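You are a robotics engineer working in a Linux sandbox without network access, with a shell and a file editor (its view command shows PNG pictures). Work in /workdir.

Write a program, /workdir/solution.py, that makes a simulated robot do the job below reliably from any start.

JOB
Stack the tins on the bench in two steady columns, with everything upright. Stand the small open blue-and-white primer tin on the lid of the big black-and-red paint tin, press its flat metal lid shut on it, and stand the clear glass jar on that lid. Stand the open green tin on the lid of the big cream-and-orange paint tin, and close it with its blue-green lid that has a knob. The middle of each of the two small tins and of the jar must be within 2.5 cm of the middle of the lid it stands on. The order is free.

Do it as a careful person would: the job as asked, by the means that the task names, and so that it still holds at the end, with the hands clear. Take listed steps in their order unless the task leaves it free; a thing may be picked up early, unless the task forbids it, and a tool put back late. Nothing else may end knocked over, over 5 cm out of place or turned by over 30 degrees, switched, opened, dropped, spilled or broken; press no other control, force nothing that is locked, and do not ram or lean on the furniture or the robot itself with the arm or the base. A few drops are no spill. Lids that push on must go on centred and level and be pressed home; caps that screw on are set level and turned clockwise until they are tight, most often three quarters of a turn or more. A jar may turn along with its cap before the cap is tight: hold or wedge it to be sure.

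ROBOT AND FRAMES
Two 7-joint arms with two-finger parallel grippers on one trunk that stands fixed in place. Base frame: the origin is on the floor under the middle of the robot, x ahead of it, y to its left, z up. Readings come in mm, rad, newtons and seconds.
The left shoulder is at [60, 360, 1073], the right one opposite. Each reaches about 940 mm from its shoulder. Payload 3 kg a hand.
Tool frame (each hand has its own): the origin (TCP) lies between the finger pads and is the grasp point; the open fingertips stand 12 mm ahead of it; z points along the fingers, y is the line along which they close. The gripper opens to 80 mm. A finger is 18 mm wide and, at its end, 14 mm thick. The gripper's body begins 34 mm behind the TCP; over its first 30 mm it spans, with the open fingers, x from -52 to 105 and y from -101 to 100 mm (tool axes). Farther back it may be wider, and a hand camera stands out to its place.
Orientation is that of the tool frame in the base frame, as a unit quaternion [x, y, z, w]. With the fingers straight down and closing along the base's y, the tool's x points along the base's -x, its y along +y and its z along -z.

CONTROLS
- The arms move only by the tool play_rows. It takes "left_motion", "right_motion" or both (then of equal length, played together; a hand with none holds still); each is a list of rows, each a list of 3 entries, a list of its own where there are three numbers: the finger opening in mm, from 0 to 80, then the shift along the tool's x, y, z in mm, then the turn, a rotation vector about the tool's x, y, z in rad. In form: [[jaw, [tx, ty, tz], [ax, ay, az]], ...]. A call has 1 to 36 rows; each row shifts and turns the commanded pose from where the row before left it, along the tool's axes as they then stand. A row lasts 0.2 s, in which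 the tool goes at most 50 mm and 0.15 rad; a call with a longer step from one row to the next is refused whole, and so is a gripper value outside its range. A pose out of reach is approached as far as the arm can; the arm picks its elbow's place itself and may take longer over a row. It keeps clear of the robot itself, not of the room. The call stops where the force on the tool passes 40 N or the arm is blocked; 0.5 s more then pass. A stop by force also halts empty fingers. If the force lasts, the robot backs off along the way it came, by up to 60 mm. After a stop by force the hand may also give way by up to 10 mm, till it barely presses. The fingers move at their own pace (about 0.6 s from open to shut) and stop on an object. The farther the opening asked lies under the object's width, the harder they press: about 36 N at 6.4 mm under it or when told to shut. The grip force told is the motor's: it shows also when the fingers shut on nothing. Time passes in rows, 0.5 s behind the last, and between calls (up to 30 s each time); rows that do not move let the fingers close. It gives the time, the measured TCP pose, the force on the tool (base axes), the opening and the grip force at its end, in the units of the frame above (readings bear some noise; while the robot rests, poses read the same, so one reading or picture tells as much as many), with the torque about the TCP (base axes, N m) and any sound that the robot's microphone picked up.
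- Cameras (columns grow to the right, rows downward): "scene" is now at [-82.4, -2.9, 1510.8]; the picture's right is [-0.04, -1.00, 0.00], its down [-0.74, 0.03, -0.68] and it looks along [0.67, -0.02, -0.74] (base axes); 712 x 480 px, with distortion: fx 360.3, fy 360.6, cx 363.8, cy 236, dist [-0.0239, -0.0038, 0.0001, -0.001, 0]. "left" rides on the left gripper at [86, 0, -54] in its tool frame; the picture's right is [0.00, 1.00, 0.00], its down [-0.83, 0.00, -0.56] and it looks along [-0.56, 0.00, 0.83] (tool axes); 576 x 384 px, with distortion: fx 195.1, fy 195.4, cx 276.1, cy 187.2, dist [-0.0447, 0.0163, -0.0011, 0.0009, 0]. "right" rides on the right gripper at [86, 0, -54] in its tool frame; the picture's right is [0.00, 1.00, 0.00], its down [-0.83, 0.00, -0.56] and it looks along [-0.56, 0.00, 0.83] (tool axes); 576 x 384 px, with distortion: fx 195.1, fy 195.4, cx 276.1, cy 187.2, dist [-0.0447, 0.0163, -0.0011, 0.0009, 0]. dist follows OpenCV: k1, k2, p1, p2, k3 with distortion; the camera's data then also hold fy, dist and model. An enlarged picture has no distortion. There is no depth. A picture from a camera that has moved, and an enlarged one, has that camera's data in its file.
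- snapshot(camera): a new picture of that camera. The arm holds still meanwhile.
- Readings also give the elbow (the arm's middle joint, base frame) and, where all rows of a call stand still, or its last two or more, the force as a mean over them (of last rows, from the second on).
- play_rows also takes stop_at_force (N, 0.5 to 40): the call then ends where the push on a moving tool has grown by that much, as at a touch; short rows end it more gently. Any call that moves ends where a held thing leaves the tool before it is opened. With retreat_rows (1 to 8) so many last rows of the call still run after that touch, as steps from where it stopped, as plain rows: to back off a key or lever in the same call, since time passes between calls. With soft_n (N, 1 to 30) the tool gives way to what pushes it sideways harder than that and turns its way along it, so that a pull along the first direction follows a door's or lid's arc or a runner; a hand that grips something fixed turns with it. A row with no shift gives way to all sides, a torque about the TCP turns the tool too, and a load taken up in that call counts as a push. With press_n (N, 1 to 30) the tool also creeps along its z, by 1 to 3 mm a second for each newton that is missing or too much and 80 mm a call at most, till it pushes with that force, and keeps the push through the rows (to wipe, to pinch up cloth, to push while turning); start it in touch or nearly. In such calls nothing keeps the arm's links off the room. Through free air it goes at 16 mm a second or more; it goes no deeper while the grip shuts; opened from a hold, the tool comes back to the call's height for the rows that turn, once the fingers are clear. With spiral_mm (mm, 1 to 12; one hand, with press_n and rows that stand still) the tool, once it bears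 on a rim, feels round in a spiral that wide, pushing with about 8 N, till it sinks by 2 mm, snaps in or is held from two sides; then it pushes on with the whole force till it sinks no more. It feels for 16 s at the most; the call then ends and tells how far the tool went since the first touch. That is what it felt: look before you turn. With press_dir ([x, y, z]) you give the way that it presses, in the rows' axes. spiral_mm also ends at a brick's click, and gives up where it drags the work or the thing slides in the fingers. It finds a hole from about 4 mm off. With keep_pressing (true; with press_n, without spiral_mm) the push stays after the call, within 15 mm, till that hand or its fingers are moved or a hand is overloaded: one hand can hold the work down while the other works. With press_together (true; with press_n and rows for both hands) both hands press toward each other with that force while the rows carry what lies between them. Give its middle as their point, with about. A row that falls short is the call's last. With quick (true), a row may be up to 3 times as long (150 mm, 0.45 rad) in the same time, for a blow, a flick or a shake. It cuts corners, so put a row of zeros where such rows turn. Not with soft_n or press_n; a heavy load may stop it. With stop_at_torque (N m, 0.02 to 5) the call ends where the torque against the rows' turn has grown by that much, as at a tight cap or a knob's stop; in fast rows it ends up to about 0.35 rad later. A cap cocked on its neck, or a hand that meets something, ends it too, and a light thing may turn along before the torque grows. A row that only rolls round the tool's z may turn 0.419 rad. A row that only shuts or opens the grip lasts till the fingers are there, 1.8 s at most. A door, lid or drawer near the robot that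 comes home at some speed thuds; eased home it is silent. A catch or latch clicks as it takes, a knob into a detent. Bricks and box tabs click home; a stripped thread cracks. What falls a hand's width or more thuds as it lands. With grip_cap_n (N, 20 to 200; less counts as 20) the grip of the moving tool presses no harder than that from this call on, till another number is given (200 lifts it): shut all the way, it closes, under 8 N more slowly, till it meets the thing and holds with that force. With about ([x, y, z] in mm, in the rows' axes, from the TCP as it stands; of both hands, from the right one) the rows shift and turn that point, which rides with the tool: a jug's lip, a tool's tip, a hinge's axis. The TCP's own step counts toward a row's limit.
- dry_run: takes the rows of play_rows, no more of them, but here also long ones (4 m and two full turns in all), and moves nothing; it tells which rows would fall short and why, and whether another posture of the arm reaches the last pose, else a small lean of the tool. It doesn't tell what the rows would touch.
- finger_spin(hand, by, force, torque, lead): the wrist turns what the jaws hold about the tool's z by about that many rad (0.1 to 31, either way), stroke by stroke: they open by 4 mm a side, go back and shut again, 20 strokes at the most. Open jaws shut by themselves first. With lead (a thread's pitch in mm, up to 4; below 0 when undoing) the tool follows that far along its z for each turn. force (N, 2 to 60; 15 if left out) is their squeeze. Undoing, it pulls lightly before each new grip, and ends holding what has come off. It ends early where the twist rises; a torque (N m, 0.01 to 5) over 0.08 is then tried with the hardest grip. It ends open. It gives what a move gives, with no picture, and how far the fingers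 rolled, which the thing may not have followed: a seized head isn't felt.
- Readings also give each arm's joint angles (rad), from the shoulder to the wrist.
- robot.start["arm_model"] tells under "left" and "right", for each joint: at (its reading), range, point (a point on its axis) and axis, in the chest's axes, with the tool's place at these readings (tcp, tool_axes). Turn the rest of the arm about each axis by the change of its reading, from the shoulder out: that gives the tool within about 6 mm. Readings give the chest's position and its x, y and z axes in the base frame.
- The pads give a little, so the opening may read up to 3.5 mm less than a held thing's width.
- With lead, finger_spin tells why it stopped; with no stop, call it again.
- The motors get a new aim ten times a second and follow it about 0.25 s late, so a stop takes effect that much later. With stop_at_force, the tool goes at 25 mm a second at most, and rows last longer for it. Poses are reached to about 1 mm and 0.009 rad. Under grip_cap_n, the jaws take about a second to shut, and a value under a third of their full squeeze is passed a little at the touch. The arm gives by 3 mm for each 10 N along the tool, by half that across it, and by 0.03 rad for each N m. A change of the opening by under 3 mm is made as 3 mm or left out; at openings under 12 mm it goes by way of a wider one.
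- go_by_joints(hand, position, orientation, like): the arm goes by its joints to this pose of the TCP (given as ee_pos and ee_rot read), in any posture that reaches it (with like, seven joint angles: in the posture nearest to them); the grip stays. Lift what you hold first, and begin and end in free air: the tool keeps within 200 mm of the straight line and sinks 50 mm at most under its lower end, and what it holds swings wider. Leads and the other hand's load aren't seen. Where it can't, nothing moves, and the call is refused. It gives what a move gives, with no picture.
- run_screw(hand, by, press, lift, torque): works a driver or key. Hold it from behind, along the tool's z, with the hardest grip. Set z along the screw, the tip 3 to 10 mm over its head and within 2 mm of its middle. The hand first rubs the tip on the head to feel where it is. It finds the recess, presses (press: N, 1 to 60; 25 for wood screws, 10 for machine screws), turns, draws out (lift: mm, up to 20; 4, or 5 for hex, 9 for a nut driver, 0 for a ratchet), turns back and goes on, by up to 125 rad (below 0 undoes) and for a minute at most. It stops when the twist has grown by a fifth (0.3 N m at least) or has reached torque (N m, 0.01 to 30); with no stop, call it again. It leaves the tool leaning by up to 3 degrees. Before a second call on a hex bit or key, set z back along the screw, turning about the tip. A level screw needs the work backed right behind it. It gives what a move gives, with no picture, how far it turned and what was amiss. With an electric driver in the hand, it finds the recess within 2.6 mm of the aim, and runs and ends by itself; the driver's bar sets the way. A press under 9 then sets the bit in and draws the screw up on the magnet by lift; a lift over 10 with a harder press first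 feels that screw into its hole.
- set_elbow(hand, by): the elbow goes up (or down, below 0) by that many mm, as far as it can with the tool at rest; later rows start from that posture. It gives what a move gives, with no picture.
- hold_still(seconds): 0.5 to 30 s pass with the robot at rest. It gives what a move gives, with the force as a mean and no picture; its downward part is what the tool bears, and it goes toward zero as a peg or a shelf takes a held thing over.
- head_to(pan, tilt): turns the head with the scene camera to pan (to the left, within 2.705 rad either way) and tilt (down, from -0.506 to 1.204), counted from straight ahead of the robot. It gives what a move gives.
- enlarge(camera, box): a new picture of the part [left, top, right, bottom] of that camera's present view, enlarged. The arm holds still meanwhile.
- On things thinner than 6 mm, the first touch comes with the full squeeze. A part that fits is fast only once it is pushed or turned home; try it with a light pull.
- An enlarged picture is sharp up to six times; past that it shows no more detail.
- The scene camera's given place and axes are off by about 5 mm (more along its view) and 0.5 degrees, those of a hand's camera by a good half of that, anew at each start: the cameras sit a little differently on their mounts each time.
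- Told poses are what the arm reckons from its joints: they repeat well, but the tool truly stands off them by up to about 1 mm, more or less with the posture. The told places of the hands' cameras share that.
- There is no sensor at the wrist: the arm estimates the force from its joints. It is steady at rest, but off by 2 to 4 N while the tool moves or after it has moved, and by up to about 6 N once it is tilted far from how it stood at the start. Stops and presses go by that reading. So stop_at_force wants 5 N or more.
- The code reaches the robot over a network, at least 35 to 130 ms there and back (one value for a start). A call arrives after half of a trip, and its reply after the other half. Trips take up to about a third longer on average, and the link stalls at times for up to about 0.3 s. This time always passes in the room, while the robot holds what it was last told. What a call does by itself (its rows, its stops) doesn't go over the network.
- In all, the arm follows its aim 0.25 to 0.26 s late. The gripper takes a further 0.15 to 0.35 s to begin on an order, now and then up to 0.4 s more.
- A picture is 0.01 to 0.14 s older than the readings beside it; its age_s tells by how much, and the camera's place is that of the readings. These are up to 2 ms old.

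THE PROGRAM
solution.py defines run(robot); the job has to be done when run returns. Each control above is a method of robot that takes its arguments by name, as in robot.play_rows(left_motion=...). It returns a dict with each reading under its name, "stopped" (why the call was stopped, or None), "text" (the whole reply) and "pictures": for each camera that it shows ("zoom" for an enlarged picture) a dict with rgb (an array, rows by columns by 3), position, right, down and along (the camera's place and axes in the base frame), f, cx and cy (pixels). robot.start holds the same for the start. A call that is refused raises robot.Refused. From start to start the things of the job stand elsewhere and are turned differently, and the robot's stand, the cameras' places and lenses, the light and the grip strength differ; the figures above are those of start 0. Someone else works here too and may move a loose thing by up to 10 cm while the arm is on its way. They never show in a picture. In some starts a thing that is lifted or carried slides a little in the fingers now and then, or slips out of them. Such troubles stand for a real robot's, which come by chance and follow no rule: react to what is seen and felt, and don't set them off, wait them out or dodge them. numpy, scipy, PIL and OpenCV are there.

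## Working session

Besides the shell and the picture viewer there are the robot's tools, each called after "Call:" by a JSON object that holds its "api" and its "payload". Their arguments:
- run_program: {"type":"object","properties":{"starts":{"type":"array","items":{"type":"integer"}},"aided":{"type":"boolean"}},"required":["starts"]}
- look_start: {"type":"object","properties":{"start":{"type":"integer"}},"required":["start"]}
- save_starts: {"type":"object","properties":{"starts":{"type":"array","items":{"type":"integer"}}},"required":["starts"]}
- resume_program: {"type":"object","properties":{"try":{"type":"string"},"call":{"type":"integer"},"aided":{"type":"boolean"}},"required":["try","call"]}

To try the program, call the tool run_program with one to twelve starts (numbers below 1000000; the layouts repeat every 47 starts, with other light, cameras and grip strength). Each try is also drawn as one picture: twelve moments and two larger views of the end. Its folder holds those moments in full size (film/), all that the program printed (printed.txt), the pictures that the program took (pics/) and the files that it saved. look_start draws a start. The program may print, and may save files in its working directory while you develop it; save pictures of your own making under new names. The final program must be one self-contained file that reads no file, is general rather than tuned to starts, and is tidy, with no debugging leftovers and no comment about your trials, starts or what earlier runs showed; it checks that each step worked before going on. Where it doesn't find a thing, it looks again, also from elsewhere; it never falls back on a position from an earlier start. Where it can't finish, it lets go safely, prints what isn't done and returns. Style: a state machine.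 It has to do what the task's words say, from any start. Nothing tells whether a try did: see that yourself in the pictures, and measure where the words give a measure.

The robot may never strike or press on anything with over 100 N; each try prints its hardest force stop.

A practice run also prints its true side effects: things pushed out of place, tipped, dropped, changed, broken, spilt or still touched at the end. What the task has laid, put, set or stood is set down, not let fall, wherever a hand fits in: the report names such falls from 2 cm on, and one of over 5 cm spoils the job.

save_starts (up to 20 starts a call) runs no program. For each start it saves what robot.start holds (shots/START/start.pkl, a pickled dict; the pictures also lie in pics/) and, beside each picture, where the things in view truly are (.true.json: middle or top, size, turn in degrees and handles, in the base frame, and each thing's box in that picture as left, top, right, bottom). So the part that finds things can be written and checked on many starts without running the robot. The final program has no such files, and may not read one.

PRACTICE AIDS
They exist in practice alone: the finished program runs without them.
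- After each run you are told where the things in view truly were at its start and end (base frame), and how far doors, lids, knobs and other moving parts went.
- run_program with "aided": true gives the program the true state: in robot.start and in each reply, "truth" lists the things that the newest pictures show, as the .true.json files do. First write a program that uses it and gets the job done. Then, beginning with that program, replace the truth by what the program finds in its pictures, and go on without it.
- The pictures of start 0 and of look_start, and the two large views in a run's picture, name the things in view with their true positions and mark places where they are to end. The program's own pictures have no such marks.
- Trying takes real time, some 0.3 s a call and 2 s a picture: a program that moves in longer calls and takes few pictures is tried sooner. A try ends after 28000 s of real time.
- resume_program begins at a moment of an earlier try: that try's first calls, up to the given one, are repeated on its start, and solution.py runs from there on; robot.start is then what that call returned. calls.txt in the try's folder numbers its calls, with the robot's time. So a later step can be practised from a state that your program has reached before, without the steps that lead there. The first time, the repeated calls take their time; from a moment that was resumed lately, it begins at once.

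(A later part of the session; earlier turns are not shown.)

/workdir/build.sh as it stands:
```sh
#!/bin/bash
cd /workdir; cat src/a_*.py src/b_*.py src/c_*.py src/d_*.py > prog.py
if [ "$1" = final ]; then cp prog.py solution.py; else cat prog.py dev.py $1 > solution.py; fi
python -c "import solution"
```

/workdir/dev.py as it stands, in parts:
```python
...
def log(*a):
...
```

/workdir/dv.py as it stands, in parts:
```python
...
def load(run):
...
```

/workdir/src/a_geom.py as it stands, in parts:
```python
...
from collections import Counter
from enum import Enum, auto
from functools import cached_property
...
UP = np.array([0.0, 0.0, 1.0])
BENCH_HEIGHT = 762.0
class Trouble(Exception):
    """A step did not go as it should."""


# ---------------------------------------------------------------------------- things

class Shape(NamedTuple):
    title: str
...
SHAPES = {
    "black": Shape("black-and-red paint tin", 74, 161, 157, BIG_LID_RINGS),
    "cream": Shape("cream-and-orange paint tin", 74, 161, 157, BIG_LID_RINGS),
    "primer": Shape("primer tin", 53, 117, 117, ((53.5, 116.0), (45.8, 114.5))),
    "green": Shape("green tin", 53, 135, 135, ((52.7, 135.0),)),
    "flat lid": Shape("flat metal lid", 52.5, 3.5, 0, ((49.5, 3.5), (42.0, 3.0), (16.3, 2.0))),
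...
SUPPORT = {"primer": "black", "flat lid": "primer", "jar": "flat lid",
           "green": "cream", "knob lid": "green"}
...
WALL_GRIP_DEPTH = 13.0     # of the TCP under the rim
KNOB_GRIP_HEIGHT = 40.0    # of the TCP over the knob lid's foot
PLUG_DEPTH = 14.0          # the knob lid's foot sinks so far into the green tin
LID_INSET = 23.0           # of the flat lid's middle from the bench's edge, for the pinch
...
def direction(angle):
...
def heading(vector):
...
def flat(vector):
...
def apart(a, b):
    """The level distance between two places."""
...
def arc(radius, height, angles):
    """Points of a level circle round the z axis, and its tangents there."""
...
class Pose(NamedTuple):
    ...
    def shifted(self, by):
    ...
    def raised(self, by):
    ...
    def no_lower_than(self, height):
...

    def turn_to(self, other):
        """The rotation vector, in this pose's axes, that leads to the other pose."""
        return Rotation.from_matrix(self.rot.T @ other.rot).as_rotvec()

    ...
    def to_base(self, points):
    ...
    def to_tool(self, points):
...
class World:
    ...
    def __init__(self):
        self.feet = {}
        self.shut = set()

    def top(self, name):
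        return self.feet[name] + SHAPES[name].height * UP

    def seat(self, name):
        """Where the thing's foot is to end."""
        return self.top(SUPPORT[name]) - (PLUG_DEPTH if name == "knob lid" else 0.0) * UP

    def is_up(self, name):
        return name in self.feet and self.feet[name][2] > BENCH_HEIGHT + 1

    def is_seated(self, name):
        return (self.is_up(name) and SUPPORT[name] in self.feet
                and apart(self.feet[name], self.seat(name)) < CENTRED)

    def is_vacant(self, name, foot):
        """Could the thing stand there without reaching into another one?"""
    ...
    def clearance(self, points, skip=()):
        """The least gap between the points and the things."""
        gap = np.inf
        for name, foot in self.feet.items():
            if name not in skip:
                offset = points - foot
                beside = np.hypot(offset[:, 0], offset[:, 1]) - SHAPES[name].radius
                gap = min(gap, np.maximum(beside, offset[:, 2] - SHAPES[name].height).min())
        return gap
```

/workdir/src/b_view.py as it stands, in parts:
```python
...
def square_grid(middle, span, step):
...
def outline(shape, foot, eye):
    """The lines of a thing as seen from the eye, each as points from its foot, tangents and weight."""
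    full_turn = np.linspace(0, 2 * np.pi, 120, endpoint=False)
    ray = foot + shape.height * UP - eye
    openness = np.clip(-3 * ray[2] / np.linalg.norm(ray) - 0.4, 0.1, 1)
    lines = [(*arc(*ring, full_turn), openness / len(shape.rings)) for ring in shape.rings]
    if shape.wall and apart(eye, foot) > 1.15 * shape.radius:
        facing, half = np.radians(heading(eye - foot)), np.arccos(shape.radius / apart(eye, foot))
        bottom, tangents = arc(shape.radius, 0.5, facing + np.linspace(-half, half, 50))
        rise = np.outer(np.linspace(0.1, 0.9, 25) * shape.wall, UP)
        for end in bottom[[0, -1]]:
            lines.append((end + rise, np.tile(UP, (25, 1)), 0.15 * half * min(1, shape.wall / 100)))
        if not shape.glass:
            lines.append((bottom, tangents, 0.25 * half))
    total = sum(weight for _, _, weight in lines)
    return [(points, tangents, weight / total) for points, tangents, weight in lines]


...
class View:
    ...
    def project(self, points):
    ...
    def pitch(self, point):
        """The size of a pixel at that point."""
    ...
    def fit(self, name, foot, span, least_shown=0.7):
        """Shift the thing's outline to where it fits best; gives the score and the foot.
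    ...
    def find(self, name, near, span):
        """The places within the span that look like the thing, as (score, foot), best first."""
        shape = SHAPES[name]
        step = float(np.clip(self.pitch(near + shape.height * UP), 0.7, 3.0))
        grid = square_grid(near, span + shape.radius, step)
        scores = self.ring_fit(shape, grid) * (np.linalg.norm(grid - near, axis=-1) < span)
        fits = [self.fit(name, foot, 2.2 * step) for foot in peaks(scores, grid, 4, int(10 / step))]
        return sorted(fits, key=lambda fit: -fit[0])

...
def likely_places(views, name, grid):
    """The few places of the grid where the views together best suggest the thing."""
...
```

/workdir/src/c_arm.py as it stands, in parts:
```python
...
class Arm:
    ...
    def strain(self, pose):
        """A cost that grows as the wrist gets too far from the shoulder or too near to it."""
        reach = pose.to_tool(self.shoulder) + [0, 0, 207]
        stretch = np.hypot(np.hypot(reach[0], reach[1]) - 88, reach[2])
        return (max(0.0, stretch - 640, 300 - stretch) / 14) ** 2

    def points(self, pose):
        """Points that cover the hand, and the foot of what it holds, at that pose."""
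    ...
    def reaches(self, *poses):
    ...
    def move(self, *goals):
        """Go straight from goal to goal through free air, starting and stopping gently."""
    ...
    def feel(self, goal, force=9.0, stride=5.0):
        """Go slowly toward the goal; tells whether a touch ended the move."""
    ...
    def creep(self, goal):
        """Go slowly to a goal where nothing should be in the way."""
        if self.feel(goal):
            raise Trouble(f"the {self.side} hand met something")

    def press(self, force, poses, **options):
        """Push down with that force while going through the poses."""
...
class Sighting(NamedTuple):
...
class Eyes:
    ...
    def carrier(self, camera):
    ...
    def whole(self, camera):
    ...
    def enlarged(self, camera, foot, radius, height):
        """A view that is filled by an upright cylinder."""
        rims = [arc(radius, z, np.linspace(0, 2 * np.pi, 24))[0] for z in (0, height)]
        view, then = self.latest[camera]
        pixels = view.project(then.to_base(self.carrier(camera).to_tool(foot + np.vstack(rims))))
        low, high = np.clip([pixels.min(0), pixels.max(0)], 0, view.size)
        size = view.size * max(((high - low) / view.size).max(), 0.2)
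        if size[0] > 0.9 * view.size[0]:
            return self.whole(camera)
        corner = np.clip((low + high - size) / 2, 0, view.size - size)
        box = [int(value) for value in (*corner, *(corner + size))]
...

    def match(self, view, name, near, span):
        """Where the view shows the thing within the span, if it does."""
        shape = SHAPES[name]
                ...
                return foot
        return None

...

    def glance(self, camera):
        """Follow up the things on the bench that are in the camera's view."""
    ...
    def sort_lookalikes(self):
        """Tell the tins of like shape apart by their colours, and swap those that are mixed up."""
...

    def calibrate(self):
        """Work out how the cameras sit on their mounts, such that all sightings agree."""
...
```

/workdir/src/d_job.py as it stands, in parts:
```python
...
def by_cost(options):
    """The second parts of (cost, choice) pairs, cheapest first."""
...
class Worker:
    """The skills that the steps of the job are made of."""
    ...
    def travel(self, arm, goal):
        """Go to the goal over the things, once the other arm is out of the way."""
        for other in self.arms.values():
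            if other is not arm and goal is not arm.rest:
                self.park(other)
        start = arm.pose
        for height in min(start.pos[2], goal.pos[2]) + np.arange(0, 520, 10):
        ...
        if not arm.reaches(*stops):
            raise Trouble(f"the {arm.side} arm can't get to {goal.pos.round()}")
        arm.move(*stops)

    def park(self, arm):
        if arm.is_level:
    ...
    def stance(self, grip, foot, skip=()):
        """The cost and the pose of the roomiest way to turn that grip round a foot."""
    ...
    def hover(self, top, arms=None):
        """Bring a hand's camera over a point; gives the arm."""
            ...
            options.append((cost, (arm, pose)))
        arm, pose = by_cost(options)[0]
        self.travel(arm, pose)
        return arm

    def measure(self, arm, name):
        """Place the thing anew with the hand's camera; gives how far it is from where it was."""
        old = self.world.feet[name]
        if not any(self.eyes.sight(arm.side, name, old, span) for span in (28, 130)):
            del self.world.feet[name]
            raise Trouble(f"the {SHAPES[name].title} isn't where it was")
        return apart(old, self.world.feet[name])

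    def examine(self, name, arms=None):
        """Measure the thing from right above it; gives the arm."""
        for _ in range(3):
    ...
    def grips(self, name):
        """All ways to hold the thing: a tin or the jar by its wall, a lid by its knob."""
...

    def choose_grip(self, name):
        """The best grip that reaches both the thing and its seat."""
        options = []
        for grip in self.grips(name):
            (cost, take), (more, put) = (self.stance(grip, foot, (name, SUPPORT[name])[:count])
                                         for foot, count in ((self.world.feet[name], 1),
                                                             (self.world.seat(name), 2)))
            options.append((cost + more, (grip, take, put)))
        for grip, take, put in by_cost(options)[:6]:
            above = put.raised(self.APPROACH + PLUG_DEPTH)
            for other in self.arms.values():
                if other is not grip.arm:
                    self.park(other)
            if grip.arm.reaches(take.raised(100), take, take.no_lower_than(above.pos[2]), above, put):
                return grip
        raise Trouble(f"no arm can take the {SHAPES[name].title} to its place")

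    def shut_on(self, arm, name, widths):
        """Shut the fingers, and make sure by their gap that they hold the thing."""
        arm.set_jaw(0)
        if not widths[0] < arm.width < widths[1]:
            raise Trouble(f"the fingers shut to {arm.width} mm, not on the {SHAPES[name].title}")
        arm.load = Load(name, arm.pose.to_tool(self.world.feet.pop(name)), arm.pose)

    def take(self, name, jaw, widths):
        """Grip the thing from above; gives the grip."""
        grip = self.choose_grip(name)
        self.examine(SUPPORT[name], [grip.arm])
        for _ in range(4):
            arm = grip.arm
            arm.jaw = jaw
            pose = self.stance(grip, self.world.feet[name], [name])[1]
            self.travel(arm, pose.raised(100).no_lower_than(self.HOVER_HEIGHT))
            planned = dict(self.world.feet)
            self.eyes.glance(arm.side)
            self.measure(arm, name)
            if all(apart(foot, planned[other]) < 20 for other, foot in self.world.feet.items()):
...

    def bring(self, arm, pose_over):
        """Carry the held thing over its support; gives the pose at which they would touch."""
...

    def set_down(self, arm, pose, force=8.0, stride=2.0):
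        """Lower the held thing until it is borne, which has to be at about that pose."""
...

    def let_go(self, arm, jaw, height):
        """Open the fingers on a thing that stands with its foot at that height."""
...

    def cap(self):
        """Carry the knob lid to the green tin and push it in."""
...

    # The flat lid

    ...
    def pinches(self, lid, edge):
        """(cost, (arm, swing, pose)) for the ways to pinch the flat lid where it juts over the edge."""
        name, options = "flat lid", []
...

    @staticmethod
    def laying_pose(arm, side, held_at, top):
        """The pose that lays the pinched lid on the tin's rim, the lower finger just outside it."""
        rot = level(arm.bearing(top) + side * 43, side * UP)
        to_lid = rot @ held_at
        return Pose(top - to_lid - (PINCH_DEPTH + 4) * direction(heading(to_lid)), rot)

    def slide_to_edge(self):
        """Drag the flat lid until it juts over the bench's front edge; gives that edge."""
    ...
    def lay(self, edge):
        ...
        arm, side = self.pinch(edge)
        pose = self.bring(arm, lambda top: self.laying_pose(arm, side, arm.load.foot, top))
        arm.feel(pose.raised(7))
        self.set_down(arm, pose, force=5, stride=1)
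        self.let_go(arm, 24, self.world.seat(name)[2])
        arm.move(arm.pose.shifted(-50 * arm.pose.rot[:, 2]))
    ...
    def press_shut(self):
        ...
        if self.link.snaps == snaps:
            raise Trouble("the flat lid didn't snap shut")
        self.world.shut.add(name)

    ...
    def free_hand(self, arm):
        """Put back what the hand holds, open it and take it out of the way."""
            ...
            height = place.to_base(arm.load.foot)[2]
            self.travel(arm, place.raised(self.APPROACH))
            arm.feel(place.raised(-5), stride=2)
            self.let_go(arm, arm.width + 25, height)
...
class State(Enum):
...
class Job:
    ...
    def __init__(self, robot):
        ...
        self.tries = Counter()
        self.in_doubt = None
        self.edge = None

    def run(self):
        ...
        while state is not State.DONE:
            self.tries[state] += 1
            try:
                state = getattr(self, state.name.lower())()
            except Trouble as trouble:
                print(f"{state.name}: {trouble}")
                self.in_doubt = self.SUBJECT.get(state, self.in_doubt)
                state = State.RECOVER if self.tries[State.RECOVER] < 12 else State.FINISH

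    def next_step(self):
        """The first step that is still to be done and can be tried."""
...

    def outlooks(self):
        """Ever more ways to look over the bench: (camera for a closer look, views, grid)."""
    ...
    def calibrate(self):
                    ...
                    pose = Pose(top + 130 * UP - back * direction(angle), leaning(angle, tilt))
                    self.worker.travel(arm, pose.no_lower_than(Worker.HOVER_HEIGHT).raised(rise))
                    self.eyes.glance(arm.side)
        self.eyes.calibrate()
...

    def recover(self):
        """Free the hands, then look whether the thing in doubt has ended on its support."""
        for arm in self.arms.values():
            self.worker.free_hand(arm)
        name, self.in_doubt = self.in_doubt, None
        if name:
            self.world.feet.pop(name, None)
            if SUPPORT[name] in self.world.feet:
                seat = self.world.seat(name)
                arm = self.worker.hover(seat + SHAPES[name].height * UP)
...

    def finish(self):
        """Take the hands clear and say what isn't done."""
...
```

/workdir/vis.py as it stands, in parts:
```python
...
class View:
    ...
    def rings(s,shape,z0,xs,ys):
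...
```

View /workdir/v/a.png

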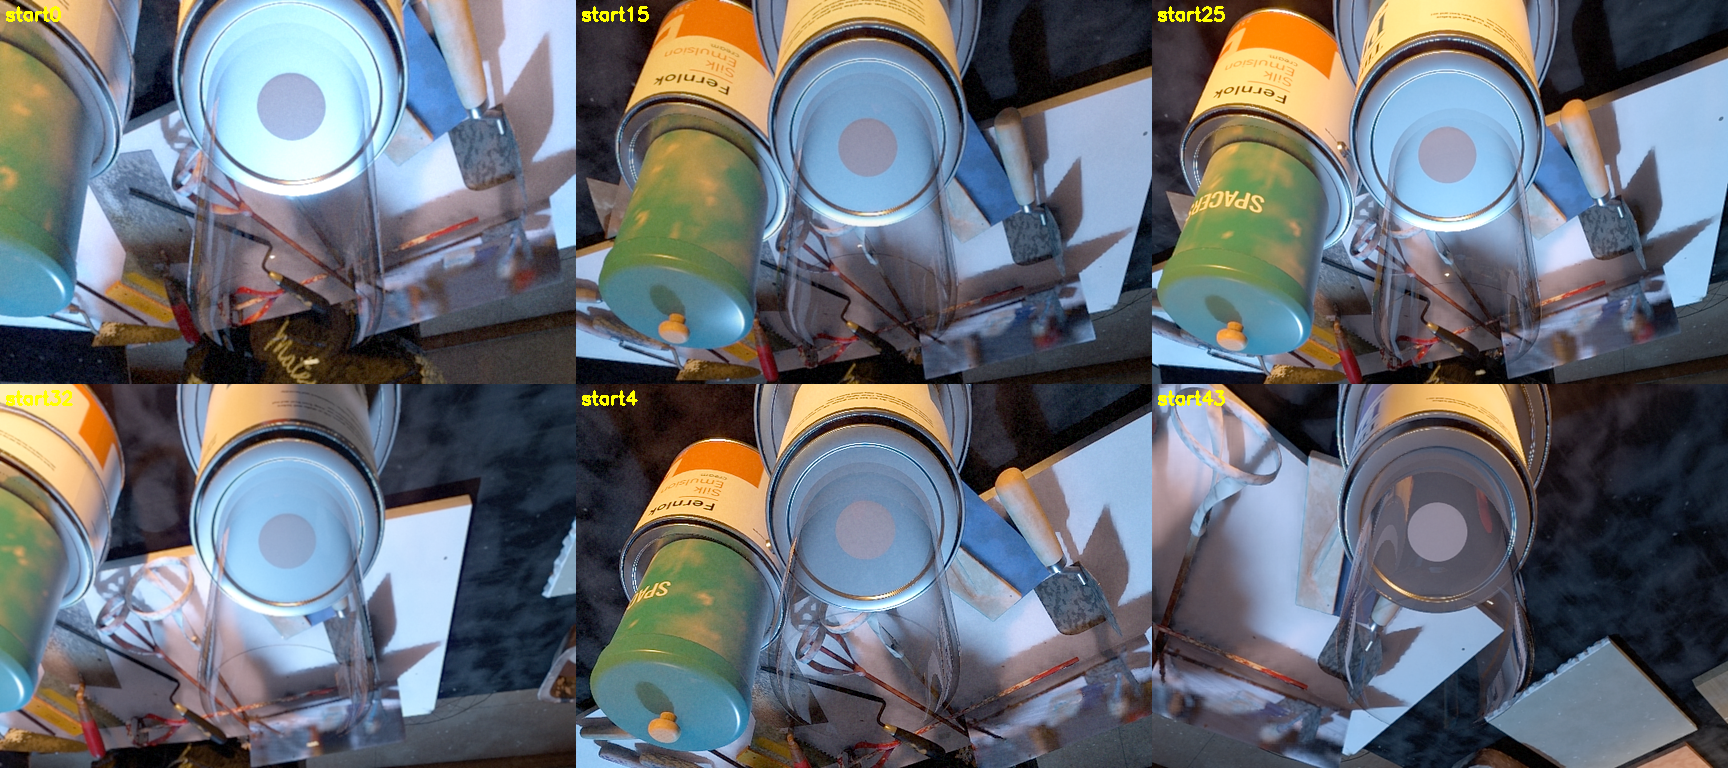

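```bash
cd /workdir && python - <<'E'
s=open('src/b_view.py').read()
s=s.replace('''    openness = np.clip(-3 * ray[2] / np.linalg.norm(ray) - 0.4, 0.1, 1)
    lines = [(*arc(*ring, full_turn), openness / len(shape.rings)) for ring in shape.rings]
''','''    top_weight = np.clip(-3 * ray[2] / np.linalg.norm(ray) - 0.4, 0.1, 1) * (0.4 if shape.glass else 1)
    lines = [(*arc(*ring, full_turn), top_weight / len(shape.rings)) for ring in shape.rings]
''')
s=s.replace('''        return sorted(fits, key=lambda fit: -fit[0])''','''        return sorted([*fits, self.fit(name, near, 8)], key=lambda fit: -fit[0])''')
open('src/b_view.py','w').write(s)
E
./build.sh; python t20.py 'runs/01[23]_*' | grep jar; python t18.py | grep -E 'jar|30|15'; grep -E 'TRUE jar' runs/013_start25/log.txt
```

```text
jar      head       10 T 0.40(32#10) 0.51(25#9) 0.54(16#214) med 0.55 err 2.9 F 0.29(25#228) 0.29(25#224) 0.28(0#9)
jar      hand       11 T 0.27(16#245) 0.29(16#223) 0.34(16#244) med 0.54 err 2.7 F 0.31(32#172) 0.29(4#211) 0.28(15#201)
jar      hand   up  13 T 0.18(25#213) 0.21(0#194) 0.27(15#222) med 0.31 err 3.0 F 0.43(30#224) 0.28(25#212) 0.27(30#224)
jar      glance     32 T 0.13(25#144) 0.17(9#17) 0.17(25#28) med 0.32 err 2.6 F 0.24(15#40) 0.23(15#200) 0.23(4#37)
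012_start0   jar     0.30 0.15 [ 0.12 -0.5   0.  ]
013_start15  primer  0.55 0.14 [3.75 1.25 0.  ]
013_start15  green   0.40 0.33 [6.5  6.12 0.  ]
013_start15  jar     0.33 0.23 [0.88 0.   0.  ]
013_start25  jar     0.35 0.16 [ 6.5  -0.88  0.  ]
013_start30  primer  0.46 0.22 [ 5.75 -6.5   0.  ]
013_start30  green   0.08 0.64 [5.75 3.38 0.  ]
013_start32  jar     0.53 0.14 [ 6.5  -2.88  0.  ]
013_start4   green   0.79 0.15 [2.12 3.38 0.  ]
013_start4   jar     0.35 0.15 [ 6.5 -1.5  0. ]
013_start43  jar     0.32 0.06 [ 6.5  -1.38  0.  ]
013_start9   jar     0.36 0.06 [ 4.5  -1.25  0.  ]
        TRUE jar [642.0, -135.0, 817.0] -> [646.0, -135.0, 817.0] tilt 0 [762.0, 872.0]
        TRUE jar [646.0, -135.0, 817.0] -> [646.0, -134.0, 841.0] tilt 0 [785.0, 896.0]
        TRUE jar [646.0, -134.0, 841.0] -> [647.0, -134.0, 1181.0] tilt 2 [1124.0, 1237.0]
        TRUE jar [647.0, -134.0, 1181.0] -> [736.0, 95.0, 1181.0] tilt 2 [1124.0, 1237.0]
        TRUE jar [736.0, 95.0, 1181.0] -> [736.0, 96.0, 1131.0] tilt 2 [1075.0, 1188.0]
        TRUE jar [736.0, 96.0, 1131.0] -> [738.0, 95.0, 1101.0] tilt 5 [1042.0, 1160.0]
        TRUE jar [738.0, 95.0, 1101.0] -> [745.0, 95.0, 1098.0] tilt 0 [1043.0, 1153.0]
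```

```bash
cd /workdir && for s in 25 30 43; do grep -v 'find ' runs/013_start$s/log.txt | awk '/STATE stand_green/{f=1} f' | grep -m1 -B3 -A3 'TRUE green' | sed "s/ q \[[^]]*\]//; s/^ *//; s/ T \[[^]]*\]//" | cut -c1-150; echo; done; grep -h TROUBLE runs/01[23]*/log.txt | sort | uniq -c
```

```text
#116 209.9 r play 23  [750.7, -112.0, 1032.3] F [-1.7, -3.3, 1.1] w 79.9 0.0 
#119 212.7 r play 9  [688.9, -303.2, 984.8] F [0.3, -0.3, -1.7] w 37.9 0.0 
#122 216.3 r play 13 {'stop_at_force': 9.0} [686.5, -301.4, 924.1] F [0.2, -0.9, 0.4] w 37.9 0.1 
TRUE green [680.0, -250.0, 829.0] -> [611.0, -251.0, 829.0] tilt 0 [762.0, 897.0]
#123 218.8 r play 9 {'stop_at_force': 9.0} [686.6, -301.8, 883.7] F [-1.3, -1.2, -0.3] w 37.9 0.1 
#124 220.4 r play 3  [686.6, -301.8, 883.7] F [-1.2, -1.3, -0.3] w 0.0 21.9 
TROUBLE stand_green the fingers shut to 0.0 mm, not on the green tin

#132 214.2 r play 4  [465.9, -615.7, 1033.6] F [-0.6, -0.3, 1.4] w 0.0 19.8 
#135 217.0 r play 9  [265.5, -609.2, 983.9] F [0.8, -0.1, 1.7] w 37.8 0.1 
#138 220.9 r play 13 {'stop_at_force': 9.0} [271.3, -609.9, 924.8] F [0.2, -1.3, 1.6] w 37.8 0.1 
TRUE green [272.0, -561.0, 829.0] -> [289.0, -652.0, 829.0] tilt 0 [762.0, 897.0]
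#139 223.3 r play 9 {'stop_at_force': 9.0} [271.8, -609.7, 883.2] F [0.3, -0.1, 0.7] w 37.8 0.0 
#140 225.4 r play 3  [271.7, -609.6, 883.1] F [0.8, -0.5, 1.4] w 3.5 27.7 
TRUE green [289.0, -652.0, 829.0] -> [268.0, -660.0, 830.0] tilt 0 [762.0, 897.0]

#110 192.9 l play 12  [328.6, -259.4, 1054.0] F [2.4, 1.6, -1.7] w 38.0 0.0 
#111 194.3 l play 4  [329.0, -260.6, 984.2] F [0.2, 0.1, -0.2] w 38.0 0.1 
#114 197.9 l play 13 {'stop_at_force': 9.0} [329.3, -275.8, 923.9] F [0.2, 0.0, -2.1] w 38.0 0.0 
TRUE green [375.0, -248.0, 829.0] -> [451.0, -241.0, 829.0] tilt 0 [762.0, 897.0]
#115 200.1 l play 8 {'stop_at_force': 9.0} [329.0, -274.7, 884.0] F [-0.5, 1.8, -2.8] w 38.0 0.0 
#116 202.1 l play 3  [328.9, -274.7, 884.0] F [-0.5, 1.7, -2.8] w 0.0 20.2 
TROUBLE stand_green the fingers shut to 0.0 mm, not on the green tin

      1 TROUBLE calibrate the left arm can't get to [332. 401. 967.]
      1 TROUBLE cap_green the lid with the knob left the fingers
      1 TROUBLE cap_green the right hand met something
      2 TROUBLE stand_green the fingers shut to 0.0 mm, not on the green tin
      1 TROUBLE stand_green the green tin isn't where it was
      1 TROUBLE stand_jar the flat metal lid isn't where it was
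      8 TROUBLE stand_jar the glass jar isn't where it was
      1 TROUBLE stand_primer the primer tin left the fingers
```

```bash
cd /workdir && cat > ed.py <<'E'
class Ed:
    def __init__(s,f): s.f='/workdir/src/'+f; s.s=open(s.f).read()
    def r(s,a,b,n=1):
        assert s.s.count(a)==n or n is None and a in s.s,(s.s.count(a),a); s.s=s.s.replace(a,b); return s
    def span(s,a,b,new):
        assert s.s.count(a)==1,(s.s.count(a),a); i=s.s.index(a); j=s.s.index(b,i+1); s.s=s.s[:i]+new+s.s[j:]; return s
    def w(s): open(s.f,'w').write(s.s)
E
python - <<'E'
from ed import Ed
e=Ed('a_geom.py')
e.r('''KNOB_GRIP_HEIGHT = 40.0    # of the TCP over the knob lid's foot
PLUG_DEPTH = 14.0          # the knob lid's foot sinks so far into the green tin''','''KNOB_GRIP_HEIGHT = 42.0    # of the TCP over the knob lid's foot
SKIRT_DEPTH = 14.0         # the knob lid reaches so far down over the green tin''')
e.r('PLUG_DEPTH','SKIRT_DEPTH',None)
e.r('''    def turn_to(self, other):''','''    def turned(self, pivot, axis, angle):
        turn = Rotation.from_rotvec(np.radians(angle) * axis).as_matrix()
        return Pose(pivot + turn @ (self.pos - pivot), turn @ self.rot)

    def turn_to(self, other):''')
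e.r('''        self.feet = {}
        self.shut = set()
''','''        self.feet = {}
        self.shut = set()
        self.lost = {}       # places on the columns that are kept clear of until the thing is in hand

    def lose(self, name):
        if self.is_up(name):
            self.lost[name] = self.feet[name]
        self.feet.pop(name, None)

    def note_shut(self, lid):
        """A lid that is shut tells where its tin stands."""
        self.shut.add(lid)
        self.feet[SUPPORT[lid]] = np.append(self.feet[lid][:2], self.feet[SUPPORT[lid]][2])

    def differs_from(self, feet):
        return any(apart(foot, feet[name]) > 20 for name, foot in self.feet.items())
''')
e.r('''        for name, foot in self.feet.items():
            if name not in skip:''','''        for name, foot in (*self.feet.items(), *self.lost.items()):
            if name not in skip:''')
e.w()

e=Ed('c_arm.py')
e.r('300 - stretch','250 - stretch')
e.r('''        if self.feel(goal):
            raise''','''        if self.feel(goal) and np.linalg.norm(self.pose.pos - goal.pos) > 4:
            raise''')
e.r('''        """A view that is filled by an upright cylinder."""''','''        """A view that is filled by an upright cylinder, with pixels of half a mm at the least."""''')
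e.r('''        pixels = view.project(then.to_base(self.carrier(camera).to_tool(foot + np.vstack(rims))))
''','''        points = then.to_base(self.carrier(camera).to_tool(foot + np.vstack(rims)))
        pixels = view.project(points)
''')
e.r('''.max(), 0.2)''','''.max(), 0.2, 0.5 / view.pitch(points[24:].mean(0)))''')
e.span('    def match(self','    def glance(self','''    def match(self, view, name, near, span, trust=0):
        """Where the view shows the thing within the span; within the trust, a fainter show will do."""
        shape = SHAPES[name]
        for score, foot in view.find(name, near, span):
            least = (0.38 if shape.glass else 0.5) - (0.15 if apart(foot, near) < trust else 0)
            if score > least and self.world.is_vacant(name, foot):
                self.sightings.append(Sighting(name, view, foot + shape.rings[0][1] * UP))
                return foot
        return None

    def sight(self, camera, name, near, span, trust=0):
        """Look closely for the thing near a place; tells whether it is there."""
        shape = SHAPES[name]
        view = self.enlarged(camera, near, shape.radius + span, shape.height)
        foot = self.match(view, name, near, span, trust)
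        if foot is not None:
            self.world.feet[name] = foot
        return foot is not None

''')
e.w()

e=Ed('d_job.py')
e.r('''        arm, pose = by_cost(options)[0]
        self.travel(arm, pose)''','''        arm, pose = by_cost(options)[0]
        while self.world.clearance(arm.points(pose)) < 30:
            pose = pose.raised(10)
        self.travel(arm, pose)''')
e.span('    def measure(self','    def examine(self','''    def measure(self, arm, name):
        """Place the thing anew, by the hand's camera or else the head's; gives how far off it was."""
        old = self.world.feet[name]
        for camera, span in ((arm.side, 28), (arm.side, 130), ("scene", 40)):
            if self.eyes.sight(camera, name, old, span, trust=15):
                return apart(old, self.world.feet[name])
        self.world.lose(name)
        raise Trouble(f"the {SHAPES[name].title} doesn't show where it was")

''')
e.r('''            raise Trouble(f"the {SHAPES[name].title} isn't where it was")
        return apart(old, self.world.feet[name]) < 8
''','''            raise Trouble(f"the {SHAPES[name].title} doesn't show where it was")
        return apart(old, self.world.feet[name]) < 8

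    def check_wall_grip(self, arm):
        """Make sure that the thing whose wall is held stands on the expected side of the fingers."""
        name, pose, view = arm.load.name, arm.pose, self.eyes.whole(arm.side)
        feet = [pose.turned(pose.pos, UP, turn).to_base(arm.load.foot) for turn in range(-12, 348, 12)]
        scores = [view.fit(name, foot, 5)[0] for foot in feet]
        if max(scores[3:]) > max(scores[:3]) + 0.15:
            raise Trouble(f"the fingers hold the {SHAPES[name].title} by another side than they should")
''')
e.span('    def choose_grip(self','    def shut_on(self','''    def choose_grip(self, name):
        """The best grip that reaches both the thing and its seat."""
        options = []
        for grip in self.grips(name):
            take_cost, take = self.stance(grip, self.world.feet[name], [name])
            put_cost, put = self.stance(grip, self.world.seat(name), [name, SUPPORT[name]])
            options.append((take_cost + put_cost, (grip, take, put)))
        for grip, take, put in by_cost(options)[:6]:
            above = put.raised(self.APPROACH + SKIRT_DEPTH)
            self.make_way_for(grip.arm)
            if grip.arm.reaches(take.raised(100), take, take.no_lower_than(above.pos[2]), above, put):
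                return grip
        raise Trouble(f"no arm can take the {SHAPES[name].title} to its place")

    def approach(self, grip, name):
        """Bring the open fingers to the thing, looking on the way; gives up if anything was moved."""
        arm, planned = grip.arm, dict(self.world.feet)
        pose = self.stance(grip, planned[name], [name])[1]
        self.travel(arm, pose.raised(100).no_lower_than(self.HOVER_HEIGHT))
        self.measure(arm, name)
        pose = pose.shifted(self.world.feet[name] - planned[name])
        for height in (40, 0):
            self.eyes.glance(arm.side)
            if self.world.differs_from(planned):
                return False
            arm.creep(pose.raised(height))
        return True

''')
e.r('''self.world.feet.pop(name)), arm.pose)
''','''self.world.feet.pop(name)), arm.pose)
        self.world.lost.pop(name, None)
''')
e.span('    def take(self','    def bring(self','''    def take(self, name, jaw, widths):
        """Grip the thing from above, once its support is measured; gives the grip."""
        for _ in range(4):
            grip = self.choose_grip(name)
            self.examine(SUPPORT[name], [grip.arm])
            grip.arm.jaw = jaw
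            if self.approach(grip, name):
                self.shut_on(grip.arm, name, widths)
                return grip
        raise Trouble(f"the {SHAPES[name].title} doesn't stay in one place")

''')
e.span('    def set_down(self','    def let_go(self','''    @staticmethod
    def set_down(arm, pose):
        """Lower the held thing until it is borne, which has to be at about that pose."""
        is_borne = arm.feel(pose.raised(7), stride=3) or arm.feel(pose.raised(-9), force=5.5, stride=1)
        if not is_borne or arm.pose.pos[2] > pose.pos[2] + 18:
            raise Trouble(f"the {SHAPES[arm.load.name].title} isn't borne at the height of its seat")

''')
e.r('''        arm = grip.arm
        self.set_down(arm, self.bring''','''        arm = grip.arm
        self.check_wall_grip(arm)
        self.set_down(arm, self.bring''')
e.span('    def cap(self','    # The flat lid','''    def hook_on(self, arm, on_rim):
        """Tip the knob lid, catch the tin's rim with its low side and level it, which centres it."""
        low_side = on_rim.rot[:, 1] * np.sign(on_rim.to_tool(arm.shoulder)[1] or 1)
        pivot = self.world.top("green") + SHAPES["green"].radius * low_side
        tipped = on_rim.turned(pivot, np.cross(UP, low_side), 14)
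        dip, overhang, pull = -SKIRT_DEPTH / 2 * UP, 12 * low_side, -6 * low_side
        arm.move(tipped.shifted(overhang).raised(20))
        for pose in (tipped.shifted(dip + overhang), tipped.shifted(dip + pull),
                     on_rim.shifted(dip + pull), on_rim.shifted(dip)):
            if arm.feel(pose, force=7, stride=2.5):
                arm.move(arm.pose.raised(12), on_rim.raised(8))
                return

    def cap(self):
        """Carry the knob lid to the green tin and press it home."""
        name = "knob lid"
        grip = self.take(name, jaw=50.0, widths=(14.0, 25.0))
        arm, snaps = grip.arm, self.link.snaps
        on_rim = self.bring(arm, lambda top: self.stance(grip, top, [SUPPORT[name]])[1])
        self.hook_on(arm, on_rim)
        for search in ({}, {"spiral_mm": 7}, {}):
            arm.press(18, [arm.pose] * 12, **search)
            if self.link.snaps > snaps:
                break
        else:
            raise Trouble("the lid with the knob didn't snap shut")
        self.let_go(arm, 50, self.world.seat(name)[2])
        self.world.note_shut(name)
        arm.creep(arm.pose.raised(35))
        self.examine(name, [arm])

''')
e.r('''        for other in self.arms.values():
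            if other is not arm and goal is not arm.rest:
                self.park(other)
''','''        if goal is not arm.rest:
            self.make_way_for(arm)
''')
e.r('''    def park(self, arm):''','''    def make_way_for(self, arm):
        for other in self.arms.values():
            if other is not arm:
                self.park(other)

    def park(self, arm):''')
e.r('(cost, (arm, swing, pose)) for','(cost, (arm, side, pose)) for')
e.r('''        pose = self.bring(arm, lambda top: self.laying_pose(arm, side, arm.load.foot, top))
        arm.feel(pose.raised(7))
        self.set_down(arm, pose, force=5, stride=1)
''','''        self.set_down(arm, self.bring(arm, lambda top: self.laying_pose(arm, side, arm.load.foot, top)))
''')
e.r('''            raise Trouble("the flat lid didn't snap shut")
        self.world.shut.add(name)''','''            raise Trouble("the flat lid didn't snap shut")
        self.world.note_shut(name)''')
e.r('''            self.travel(arm, place.raised(self.APPROACH))
            arm.feel(place.raised(-5), stride=2)''','''            if np.linalg.norm(arm.pose.pos - place.pos) > 5:
                self.travel(arm, place.raised(self.APPROACH))
                arm.feel(place.raised(-5), force=6, stride=1.5)''')
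e.span('    def outlooks(self','    def calibrate(self','''    def missing(self):
        return [name for name in SHAPES if name not in self.world.feet]

    def search(self, camera, views, grid, names):
        """Look closely at the places of the grid where the views suggest the named things."""
        for name in names:
            places = [place for place in likely_places(views, name, grid) if self.world.is_vacant(name, place)]
            for place in places[:3]:
                if self.eyes.sight(camera, name, place, 35):
                    break

    def searches(self):
        """Search for the missing things in ever more ways, pausing after each."""
        ahead = np.array([550.0, 0.0, BENCH_HEIGHT])
        views = self.eyes.first_views if self.tries[State.SURVEY] == 1 else [self.eyes.whole("scene")]
        solid = [name for name in self.missing() if not SHAPES[name].glass]
        yield self.search("scene", views, square_grid(ahead, 1000, 2.5)[:, 180:-180], solid)

        middle = np.mean([flat(foot) for foot in self.world.feet.values()] or [flat(ahead)], axis=0)
        across = direction(heading(middle) + 90)
        spots = [middle + side * across + BENCH_HEIGHT * UP for side in (0, -280, 280, -560, 560)]
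        for spot in spots[:3]:
            view = self.eyes.enlarged("scene", spot, 260, 110)
            yield self.search("scene", [view], square_grid(spot, 320, 1.1), self.missing())

        for name, support in SUPPORT.items():
            if name in self.missing() and name in self.handled and support in self.world.feet:
                seat = self.world.seat(name)
                arm = self.worker.hover(seat + SHAPES[name].height * UP)
                yield self.eyes.sight(arm.side, name, seat, 60)

        for spot in spots:
            arm = self.worker.hover(spot - 60 * direction(heading(middle)) + 190 * UP)
            view = self.eyes.whole(arm.side)
            yield self.search(arm.side, [view], square_grid(spot, 320, 1.2), self.missing())

    def survey(self):
        """Find the things that have no known place, looking from elsewhere as long as one is missing."""
        self.eyes.sightings.clear()
        for _ in self.searches():
            if set(self.missing()) <= {"timer"}:
                break
        self.eyes.sort_lookalikes()
        return self.next_step()

''')
e.r('''                    self.worker.travel(arm, pose.no_lower_than(Worker.HOVER_HEIGHT).raised(rise))
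                    self.eyes.glance(arm.side)''','''                    with suppress(OutOfReach):
                        self.worker.travel(arm, pose.no_lower_than(Worker.HOVER_HEIGHT).raised(rise))
                        self.eyes.glance(arm.side)''')
e.r('''            raise Trouble(f"the {arm.side} arm can't get to''','''            raise OutOfReach(f"the {arm.side} arm can't get to''')
e.span('    def recover(self','    def finish(self','''    def recover(self):
        """Free the hands, then look anew for the thing that was handled last."""
        for arm in self.arms.values():
            self.worker.free_hand(arm)
        if self.handled:
            self.world.lose(self.handled[-1])
        return State.SURVEY

''')
e.r('''        self.in_doubt = None
''','''        self.handled = []
''')
e.r('''            self.tries[state] += 1
''','''            self.tries[state] += 1
            if state in self.SUBJECT:
                self.handled.append(self.SUBJECT[state])
''')
e.r('''                self.in_doubt = self.SUBJECT.get(state, self.in_doubt)
''','')
e.w()
e=Ed('a_geom.py')
e.r('from enum import','from contextlib import suppress\nfrom enum import')
e.r('''    """A step did not go as it should."""
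''','''    """A step did not go as it should."""


class OutOfReach(Trouble):
    """An arm can't go where it was sent, and has not moved."""
''')
e.w()
E
./build.sh; cat > rs.py <<'E'
# one-line summaries of dev runs
import sys,glob,re,pickle,numpy as np
for run in sorted(glob.glob('runs/%s_*'%sys.argv[1]),key=lambda r:int(r.split('start')[1])):
    L=open(run+'/log.txt').read().split('\n')
    tr=[l[8:] for l in L if l.startswith('TROUBLE')]+['CRASH '+L[-3] for l in L if l.startswith('Traceback')]
    t=[l for l in L if l.startswith('STATE')][-1].split()
    print(run[5:],t[3],'cpu',t[-1],'snaps',sum('heard: snap' in l or ', snap' in l for l in L),'spiral' if any('spiral' in l for l in L) else '',set(re.findall(r'heard: (\w+)','\n'.join(L)))-{'snap'} or '','grips',sum('GRIP' in l for l in L),'maxtilt',max([0]+[int(x) for x in re.findall(r'TRUE.* tilt (\d+)','\n'.join(L))]),'|',' ; '.join(tr)[:400])
E
```

```text
(no output)
```

Call:
{"api": "run_program", "payload": {"starts": [4,16,30,43,25,15], "aided": true}}

```text
start 4: the program ran to its end; ended at 415 s after 261 calls; force stops 0; side effects: none; picture: runs/014_start4/film.png
truly, at the start (base frame, mm): primer tin middle [604.0, 206.0, 820.0], turned 21.0 degrees; lid middle [593.0, 42.0, 921.0], turned -84.0 degrees; lid middle [450.0, 350.0, 764.0], turned -90.0 degrees; brush jar middle [457.0, -227.0, 817.0], turned 109.0 degrees; spacer tin middle [600.0, -309.0, 829.0], turned -95.0 degrees; lid middle [630.0, -150.0, 921.0], turned -90.0 degrees; lid middle [470.0, -450.0, 784.0], turned -90.0 degrees; dial middle [430.0, 110.0, 810.0], turned to 0.0 degrees (shut 0.0, open 355.0); masonry paint tin middle [593.0, 42.0, 840.0], turned -84.0 degrees; setting timer middle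 [430.0, 110.0, 779.0], turned -90.0 degrees; emulsion tin middle [630.0, -150.0, 840.0], turned -90.0 degrees
truly, at the end (base frame, mm): primer tin middle [594.0, 40.0, 981.0], turned 3.0 degrees; lid middle [593.0, 42.0, 921.0], turned -84.0 degrees; lid middle [594.0, 40.0, 1042.0], turned -121.0 degrees; brush jar middle [605.0, 33.0, 1098.0], turned 125.0 degrees; spacer tin middle [631.0, -147.0, 990.0], turned -80.0 degrees; lid middle [630.0, -150.0, 921.0], turned -90.0 degrees; lid middle [631.0, -147.0, 1067.0], turned -56.0 degrees
truly, parts that move: dial turns from 0 (shut) to 355 (open) degrees: 0 at the start, 0 to 0 on the way, 0 at the end; fixings drawer slides from 0 (shut) to 330 (open) mm: 0 at the start, 0 to 0 on the way, 0 at the end; safety drawer slides from 0 (shut) to 330 (open) mm: 0 at the start, 0 to 0 on the way, 0 at the end; tiling drawer slides from 0 (shut) to 330 (open) mm: 0 at the start, 0 to 0 on the way, 0 at the end
STAND_PRIMER: the primer tin left the fingers
STAND_PRIMER: the primer tin left the fingers

start 16: the program ran to its end; ended at 336 s after 206 calls; force stops 0; side effects: none; picture: runs/014_start16/film.png
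truly, at the start (base frame, mm): primer tin middle [771.0, 324.0, 820.0], turned 29.0 degrees; lid middle [723.0, 140.0, 921.0], turned 82.0 degrees; lid middle [600.0, 350.0, 764.0], turned -90.0 degrees; brush jar middle [561.0, -312.0, 817.0], turned 125.0 degrees; spacer tin middle [606.0, -161.0, 829.0], turned 45.0 degrees; lid middle [780.0, -150.0, 921.0], turned -90.0 degrees; lid middle [620.0, -450.0, 784.0], turned -90.0 degrees
truly, at the end (base frame, mm): primer tin middle [725.0, 140.0, 981.0], turned 14.0 degrees; lid middle [723.0, 140.0, 921.0], turned 82.0 degrees; lid middle [725.0, 140.0, 1042.0], turned -110.0 degrees; brush jar middle [730.0, 139.0, 1098.0], turned 148.0 degrees; spacer tin middle [780.0, -154.0, 990.0], turned 21.0 degrees; lid middle [780.0, -150.0, 921.0], turned -90.0 degrees; lid middle [780.0, -154.0, 1066.0], turned -145.0 degrees
truly, parts that move: dial turns from 0 (shut) to 355 (open) degrees: 0 at the start, 0 to 0 on the way, 0 at the end; fixings drawer slides from 0 (shut) to 330 (open) mm: 0 at the start, 0 to 0 on the way, 0 at the end; safety drawer slides from 0 (shut) to 330 (open) mm: 0 at the start, 0 to 0 on the way, 0 at the end

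start 30: the program ran to its end; ended at 346 s after 220 calls; force stops 0; side effects: none; picture: runs/014_start30/film.png
truly, at the start (base frame, mm): primer tin middle [858.0, -88.0, 820.0], turned 163.0 degrees; lid middle [608.0, -467.0, 921.0], turned -135.0 degrees; lid middle [707.0, -141.0, 764.0], turned -135.0 degrees; brush jar middle [423.0, -420.0, 817.0], turned -4.0 degrees; spacer tin middle [272.0, -561.0, 829.0], turned 152.0 degrees; lid middle [481.0, -622.0, 921.0], turned -135.0 degrees; lid middle [156.0, -721.0, 784.0], turned -135.0 degrees; dial middle [523.0, -297.0, 810.0], turned to 0.0 degrees (shut 0.0, open 355.0)
truly, at the end (base frame, mm): primer tin middle [613.0, -465.0, 981.0], turned 118.0 degrees; lid middle [608.0, -467.0, 921.0], turned -135.0 degrees; lid middle [615.0, -462.0, 1041.0], turned -159.0 degrees; brush jar middle [620.0, -461.0, 1098.0], turned 1.0 degrees; spacer tin middle [485.0, -617.0, 990.0], turned 122.0 degrees; lid middle [481.0, -622.0, 921.0], turned -135.0 degrees; lid middle [486.0, -617.0, 1065.0], turned -93.0 degrees
truly, parts that move: dial turns from 0 (shut) to 355 (open) degrees: 0 at the start, 0 to 0 on the way, 0 at the end; safety drawer slides from 0 (shut) to 330 (open) mm: 0 at the start, 0 to 0 on the way, 0 at the end; fixings drawer slides from 0 (shut) to 330 (open) mm: 0 at the start, 0 to 0 on the way, 0 at the end; tiling drawer slides from 0 (shut) to 330 (open) mm: 0 at the start, 0 to 0 on the way, 0 at the end

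start 43: the program ran to its end; ended at 362 s after 214 calls; force stops 0; side effects: none; picture: runs/014_start43/film.png
truly, at the start (base frame, mm): primer tin middle [527.0, 407.0, 820.0], turned 70.0 degrees; lid middle [560.0, 100.0, 921.0], turned -90.0 degrees; lid middle [400.0, 400.0, 764.0], turned -90.0 degrees; brush jar middle [418.0, 54.0, 817.0], turned -30.0 degrees; spacer tin middle [375.0, -248.0, 829.0], turned 132.0 degrees; lid middle [580.0, -100.0, 921.0], turned -90.0 degrees; lid middle [420.0, -400.0, 784.0], turned -90.0 degrees; masonry paint tin middle [560.0, 100.0, 840.0], turned -90.0 degrees; dial middle [380.0, 160.0, 810.0], turned to 0.0 degrees (shut 0.0, open 355.0); setting timer middle [380.0, 160.0, 779.0], turned -90.0 degrees; emulsion tin middle [580.0, -100.0, 840.0], turned -90.0 degrees
truly, at the end (base frame, mm): primer tin middle [561.0, 102.0, 981.0], turned 35.0 degrees; lid middle [560.0, 100.0, 921.0], turned -90.0 degrees; lid middle [561.0, 102.0, 1042.0], turned -121.0 degrees; brush jar middle [563.0, 104.0, 1098.0], turned -28.0 degrees; spacer tin middle [582.0, -102.0, 990.0], turned 149.0 degrees; lid middle [580.0, -100.0, 921.0], turned -90.0 degrees; lid middle [582.0, -102.0, 1065.0], turned -60.0 degrees
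truly, parts that move: dial turns from 0 (shut) to 355 (open) degrees: 0 at the start, 0 to 0 on the way, 0 at the end; fixings drawer slides from 0 (shut) to 330 (open) mm: 0 at the start, 0 to 0 on the way, 0 at the end; safety drawer slides from 0 (shut) to 330 (open) mm: 0 at the start, 0 to 0 on the way, 0 at the end; tiling drawer slides from 0 (shut) to 330 (open) mm: 0 at the start, 0 to 0 on the way, 0 at the end

start 25: the program ran to its end; ended at 351 s after 203 calls; force stops 0; side effects: none; picture: runs/014_start25/film.png
truly, at the start (base frame, mm): primer tin middle [793.0, 358.0, 820.0], turned -5.0 degrees; lid middle [732.0, 94.0, 921.0], turned -173.0 degrees; lid middle [600.0, 400.0, 764.0], turned -90.0 degrees; brush jar middle [642.0, -135.0, 817.0], turned -160.0 degrees; spacer tin middle [680.0, -250.0, 829.0], turned -90.0 degrees; lid middle [780.0, -100.0, 921.0], turned -90.0 degrees; lid middle [620.0, -400.0, 784.0], turned -90.0 degrees; dial middle [580.0, 160.0, 810.0], turned to 0.0 degrees (shut 0.0, open 355.0)
truly, at the end (base frame, mm): primer tin middle [732.0, 96.0, 981.0], turned -27.0 degrees; lid middle [732.0, 94.0, 921.0], turned -173.0 degrees; lid middle [732.0, 96.0, 1042.0], turned -120.0 degrees; brush jar middle [737.0, 96.0, 1098.0], turned -155.0 degrees; spacer tin middle [781.0, -100.0, 990.0], turned -100.0 degrees; lid middle [780.0, -100.0, 921.0], turned -90.0 degrees; lid middle [781.0, -100.0, 1065.0], turned -67.0 degrees
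truly, parts that move: dial turns from 0 (shut) to 355 (open) degrees: 0 at the start, 0 to 0 on the way, 0 at the end; fixings drawer slides from 0 (shut) to 330 (open) mm: 0 at the start, 0 to 0 on the way, 0 at the end; safety drawer slides from 0 (shut) to 330 (open) mm: 0 at the start, 0 to 0 on the way, 0 at the end

start 15: the program ran to its end; ended at 362 s after 213 calls; force stops 0; side effects: none; picture: runs/014_start15/film.png
truly, at the start (base frame, mm): primer tin middle [793.0, 299.0, 820.0], turned 143.0 degrees; lid middle [769.0, 125.0, 921.0], turned 168.0 degrees; lid middle [650.0, 450.0, 764.0], turned -90.0 degrees; brush jar middle [601.0, -214.0, 817.0], turned -6.0 degrees; spacer tin middle [628.0, -67.0, 829.0], turned 60.0 degrees; lid middle [830.0, -50.0, 921.0], turned -90.0 degrees; lid middle [670.0, -350.0, 784.0], turned -90.0 degrees; dial middle [630.0, 210.0, 810.0], turned to 0.0 degrees (shut 0.0, open 355.0); setting timer middle [630.0, 210.0, 779.0], turned -90.0 degrees
truly, at the end (base frame, mm): primer tin middle [770.0, 128.0, 981.0], turned 148.0 degrees; lid middle [769.0, 125.0, 921.0], turned 168.0 degrees; lid middle [770.0, 128.0, 1042.0], turned -128.0 degrees; brush jar middle [773.0, 128.0, 1098.0], turned -1.0 degrees; spacer tin middle [834.0, -51.0, 990.0], turned 78.0 degrees; lid middle [830.0, -50.0, 921.0], turned -90.0 degrees; lid middle [834.0, -50.0, 1065.0], turned -129.0 degrees
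truly, parts that move: dial turns from 0 (shut) to 355 (open) degrees: 0 at the start, 0 to 0 on the way, 0 at the end; fixings drawer slides from 0 (shut) to 330 (open) mm: 0 at the start, 0 to 0 on the way, 0 at the end; safety drawer slides from 0 (shut) to 330 (open) mm: 0 at the start, 0 to 0 on the way, 0 at the end
```

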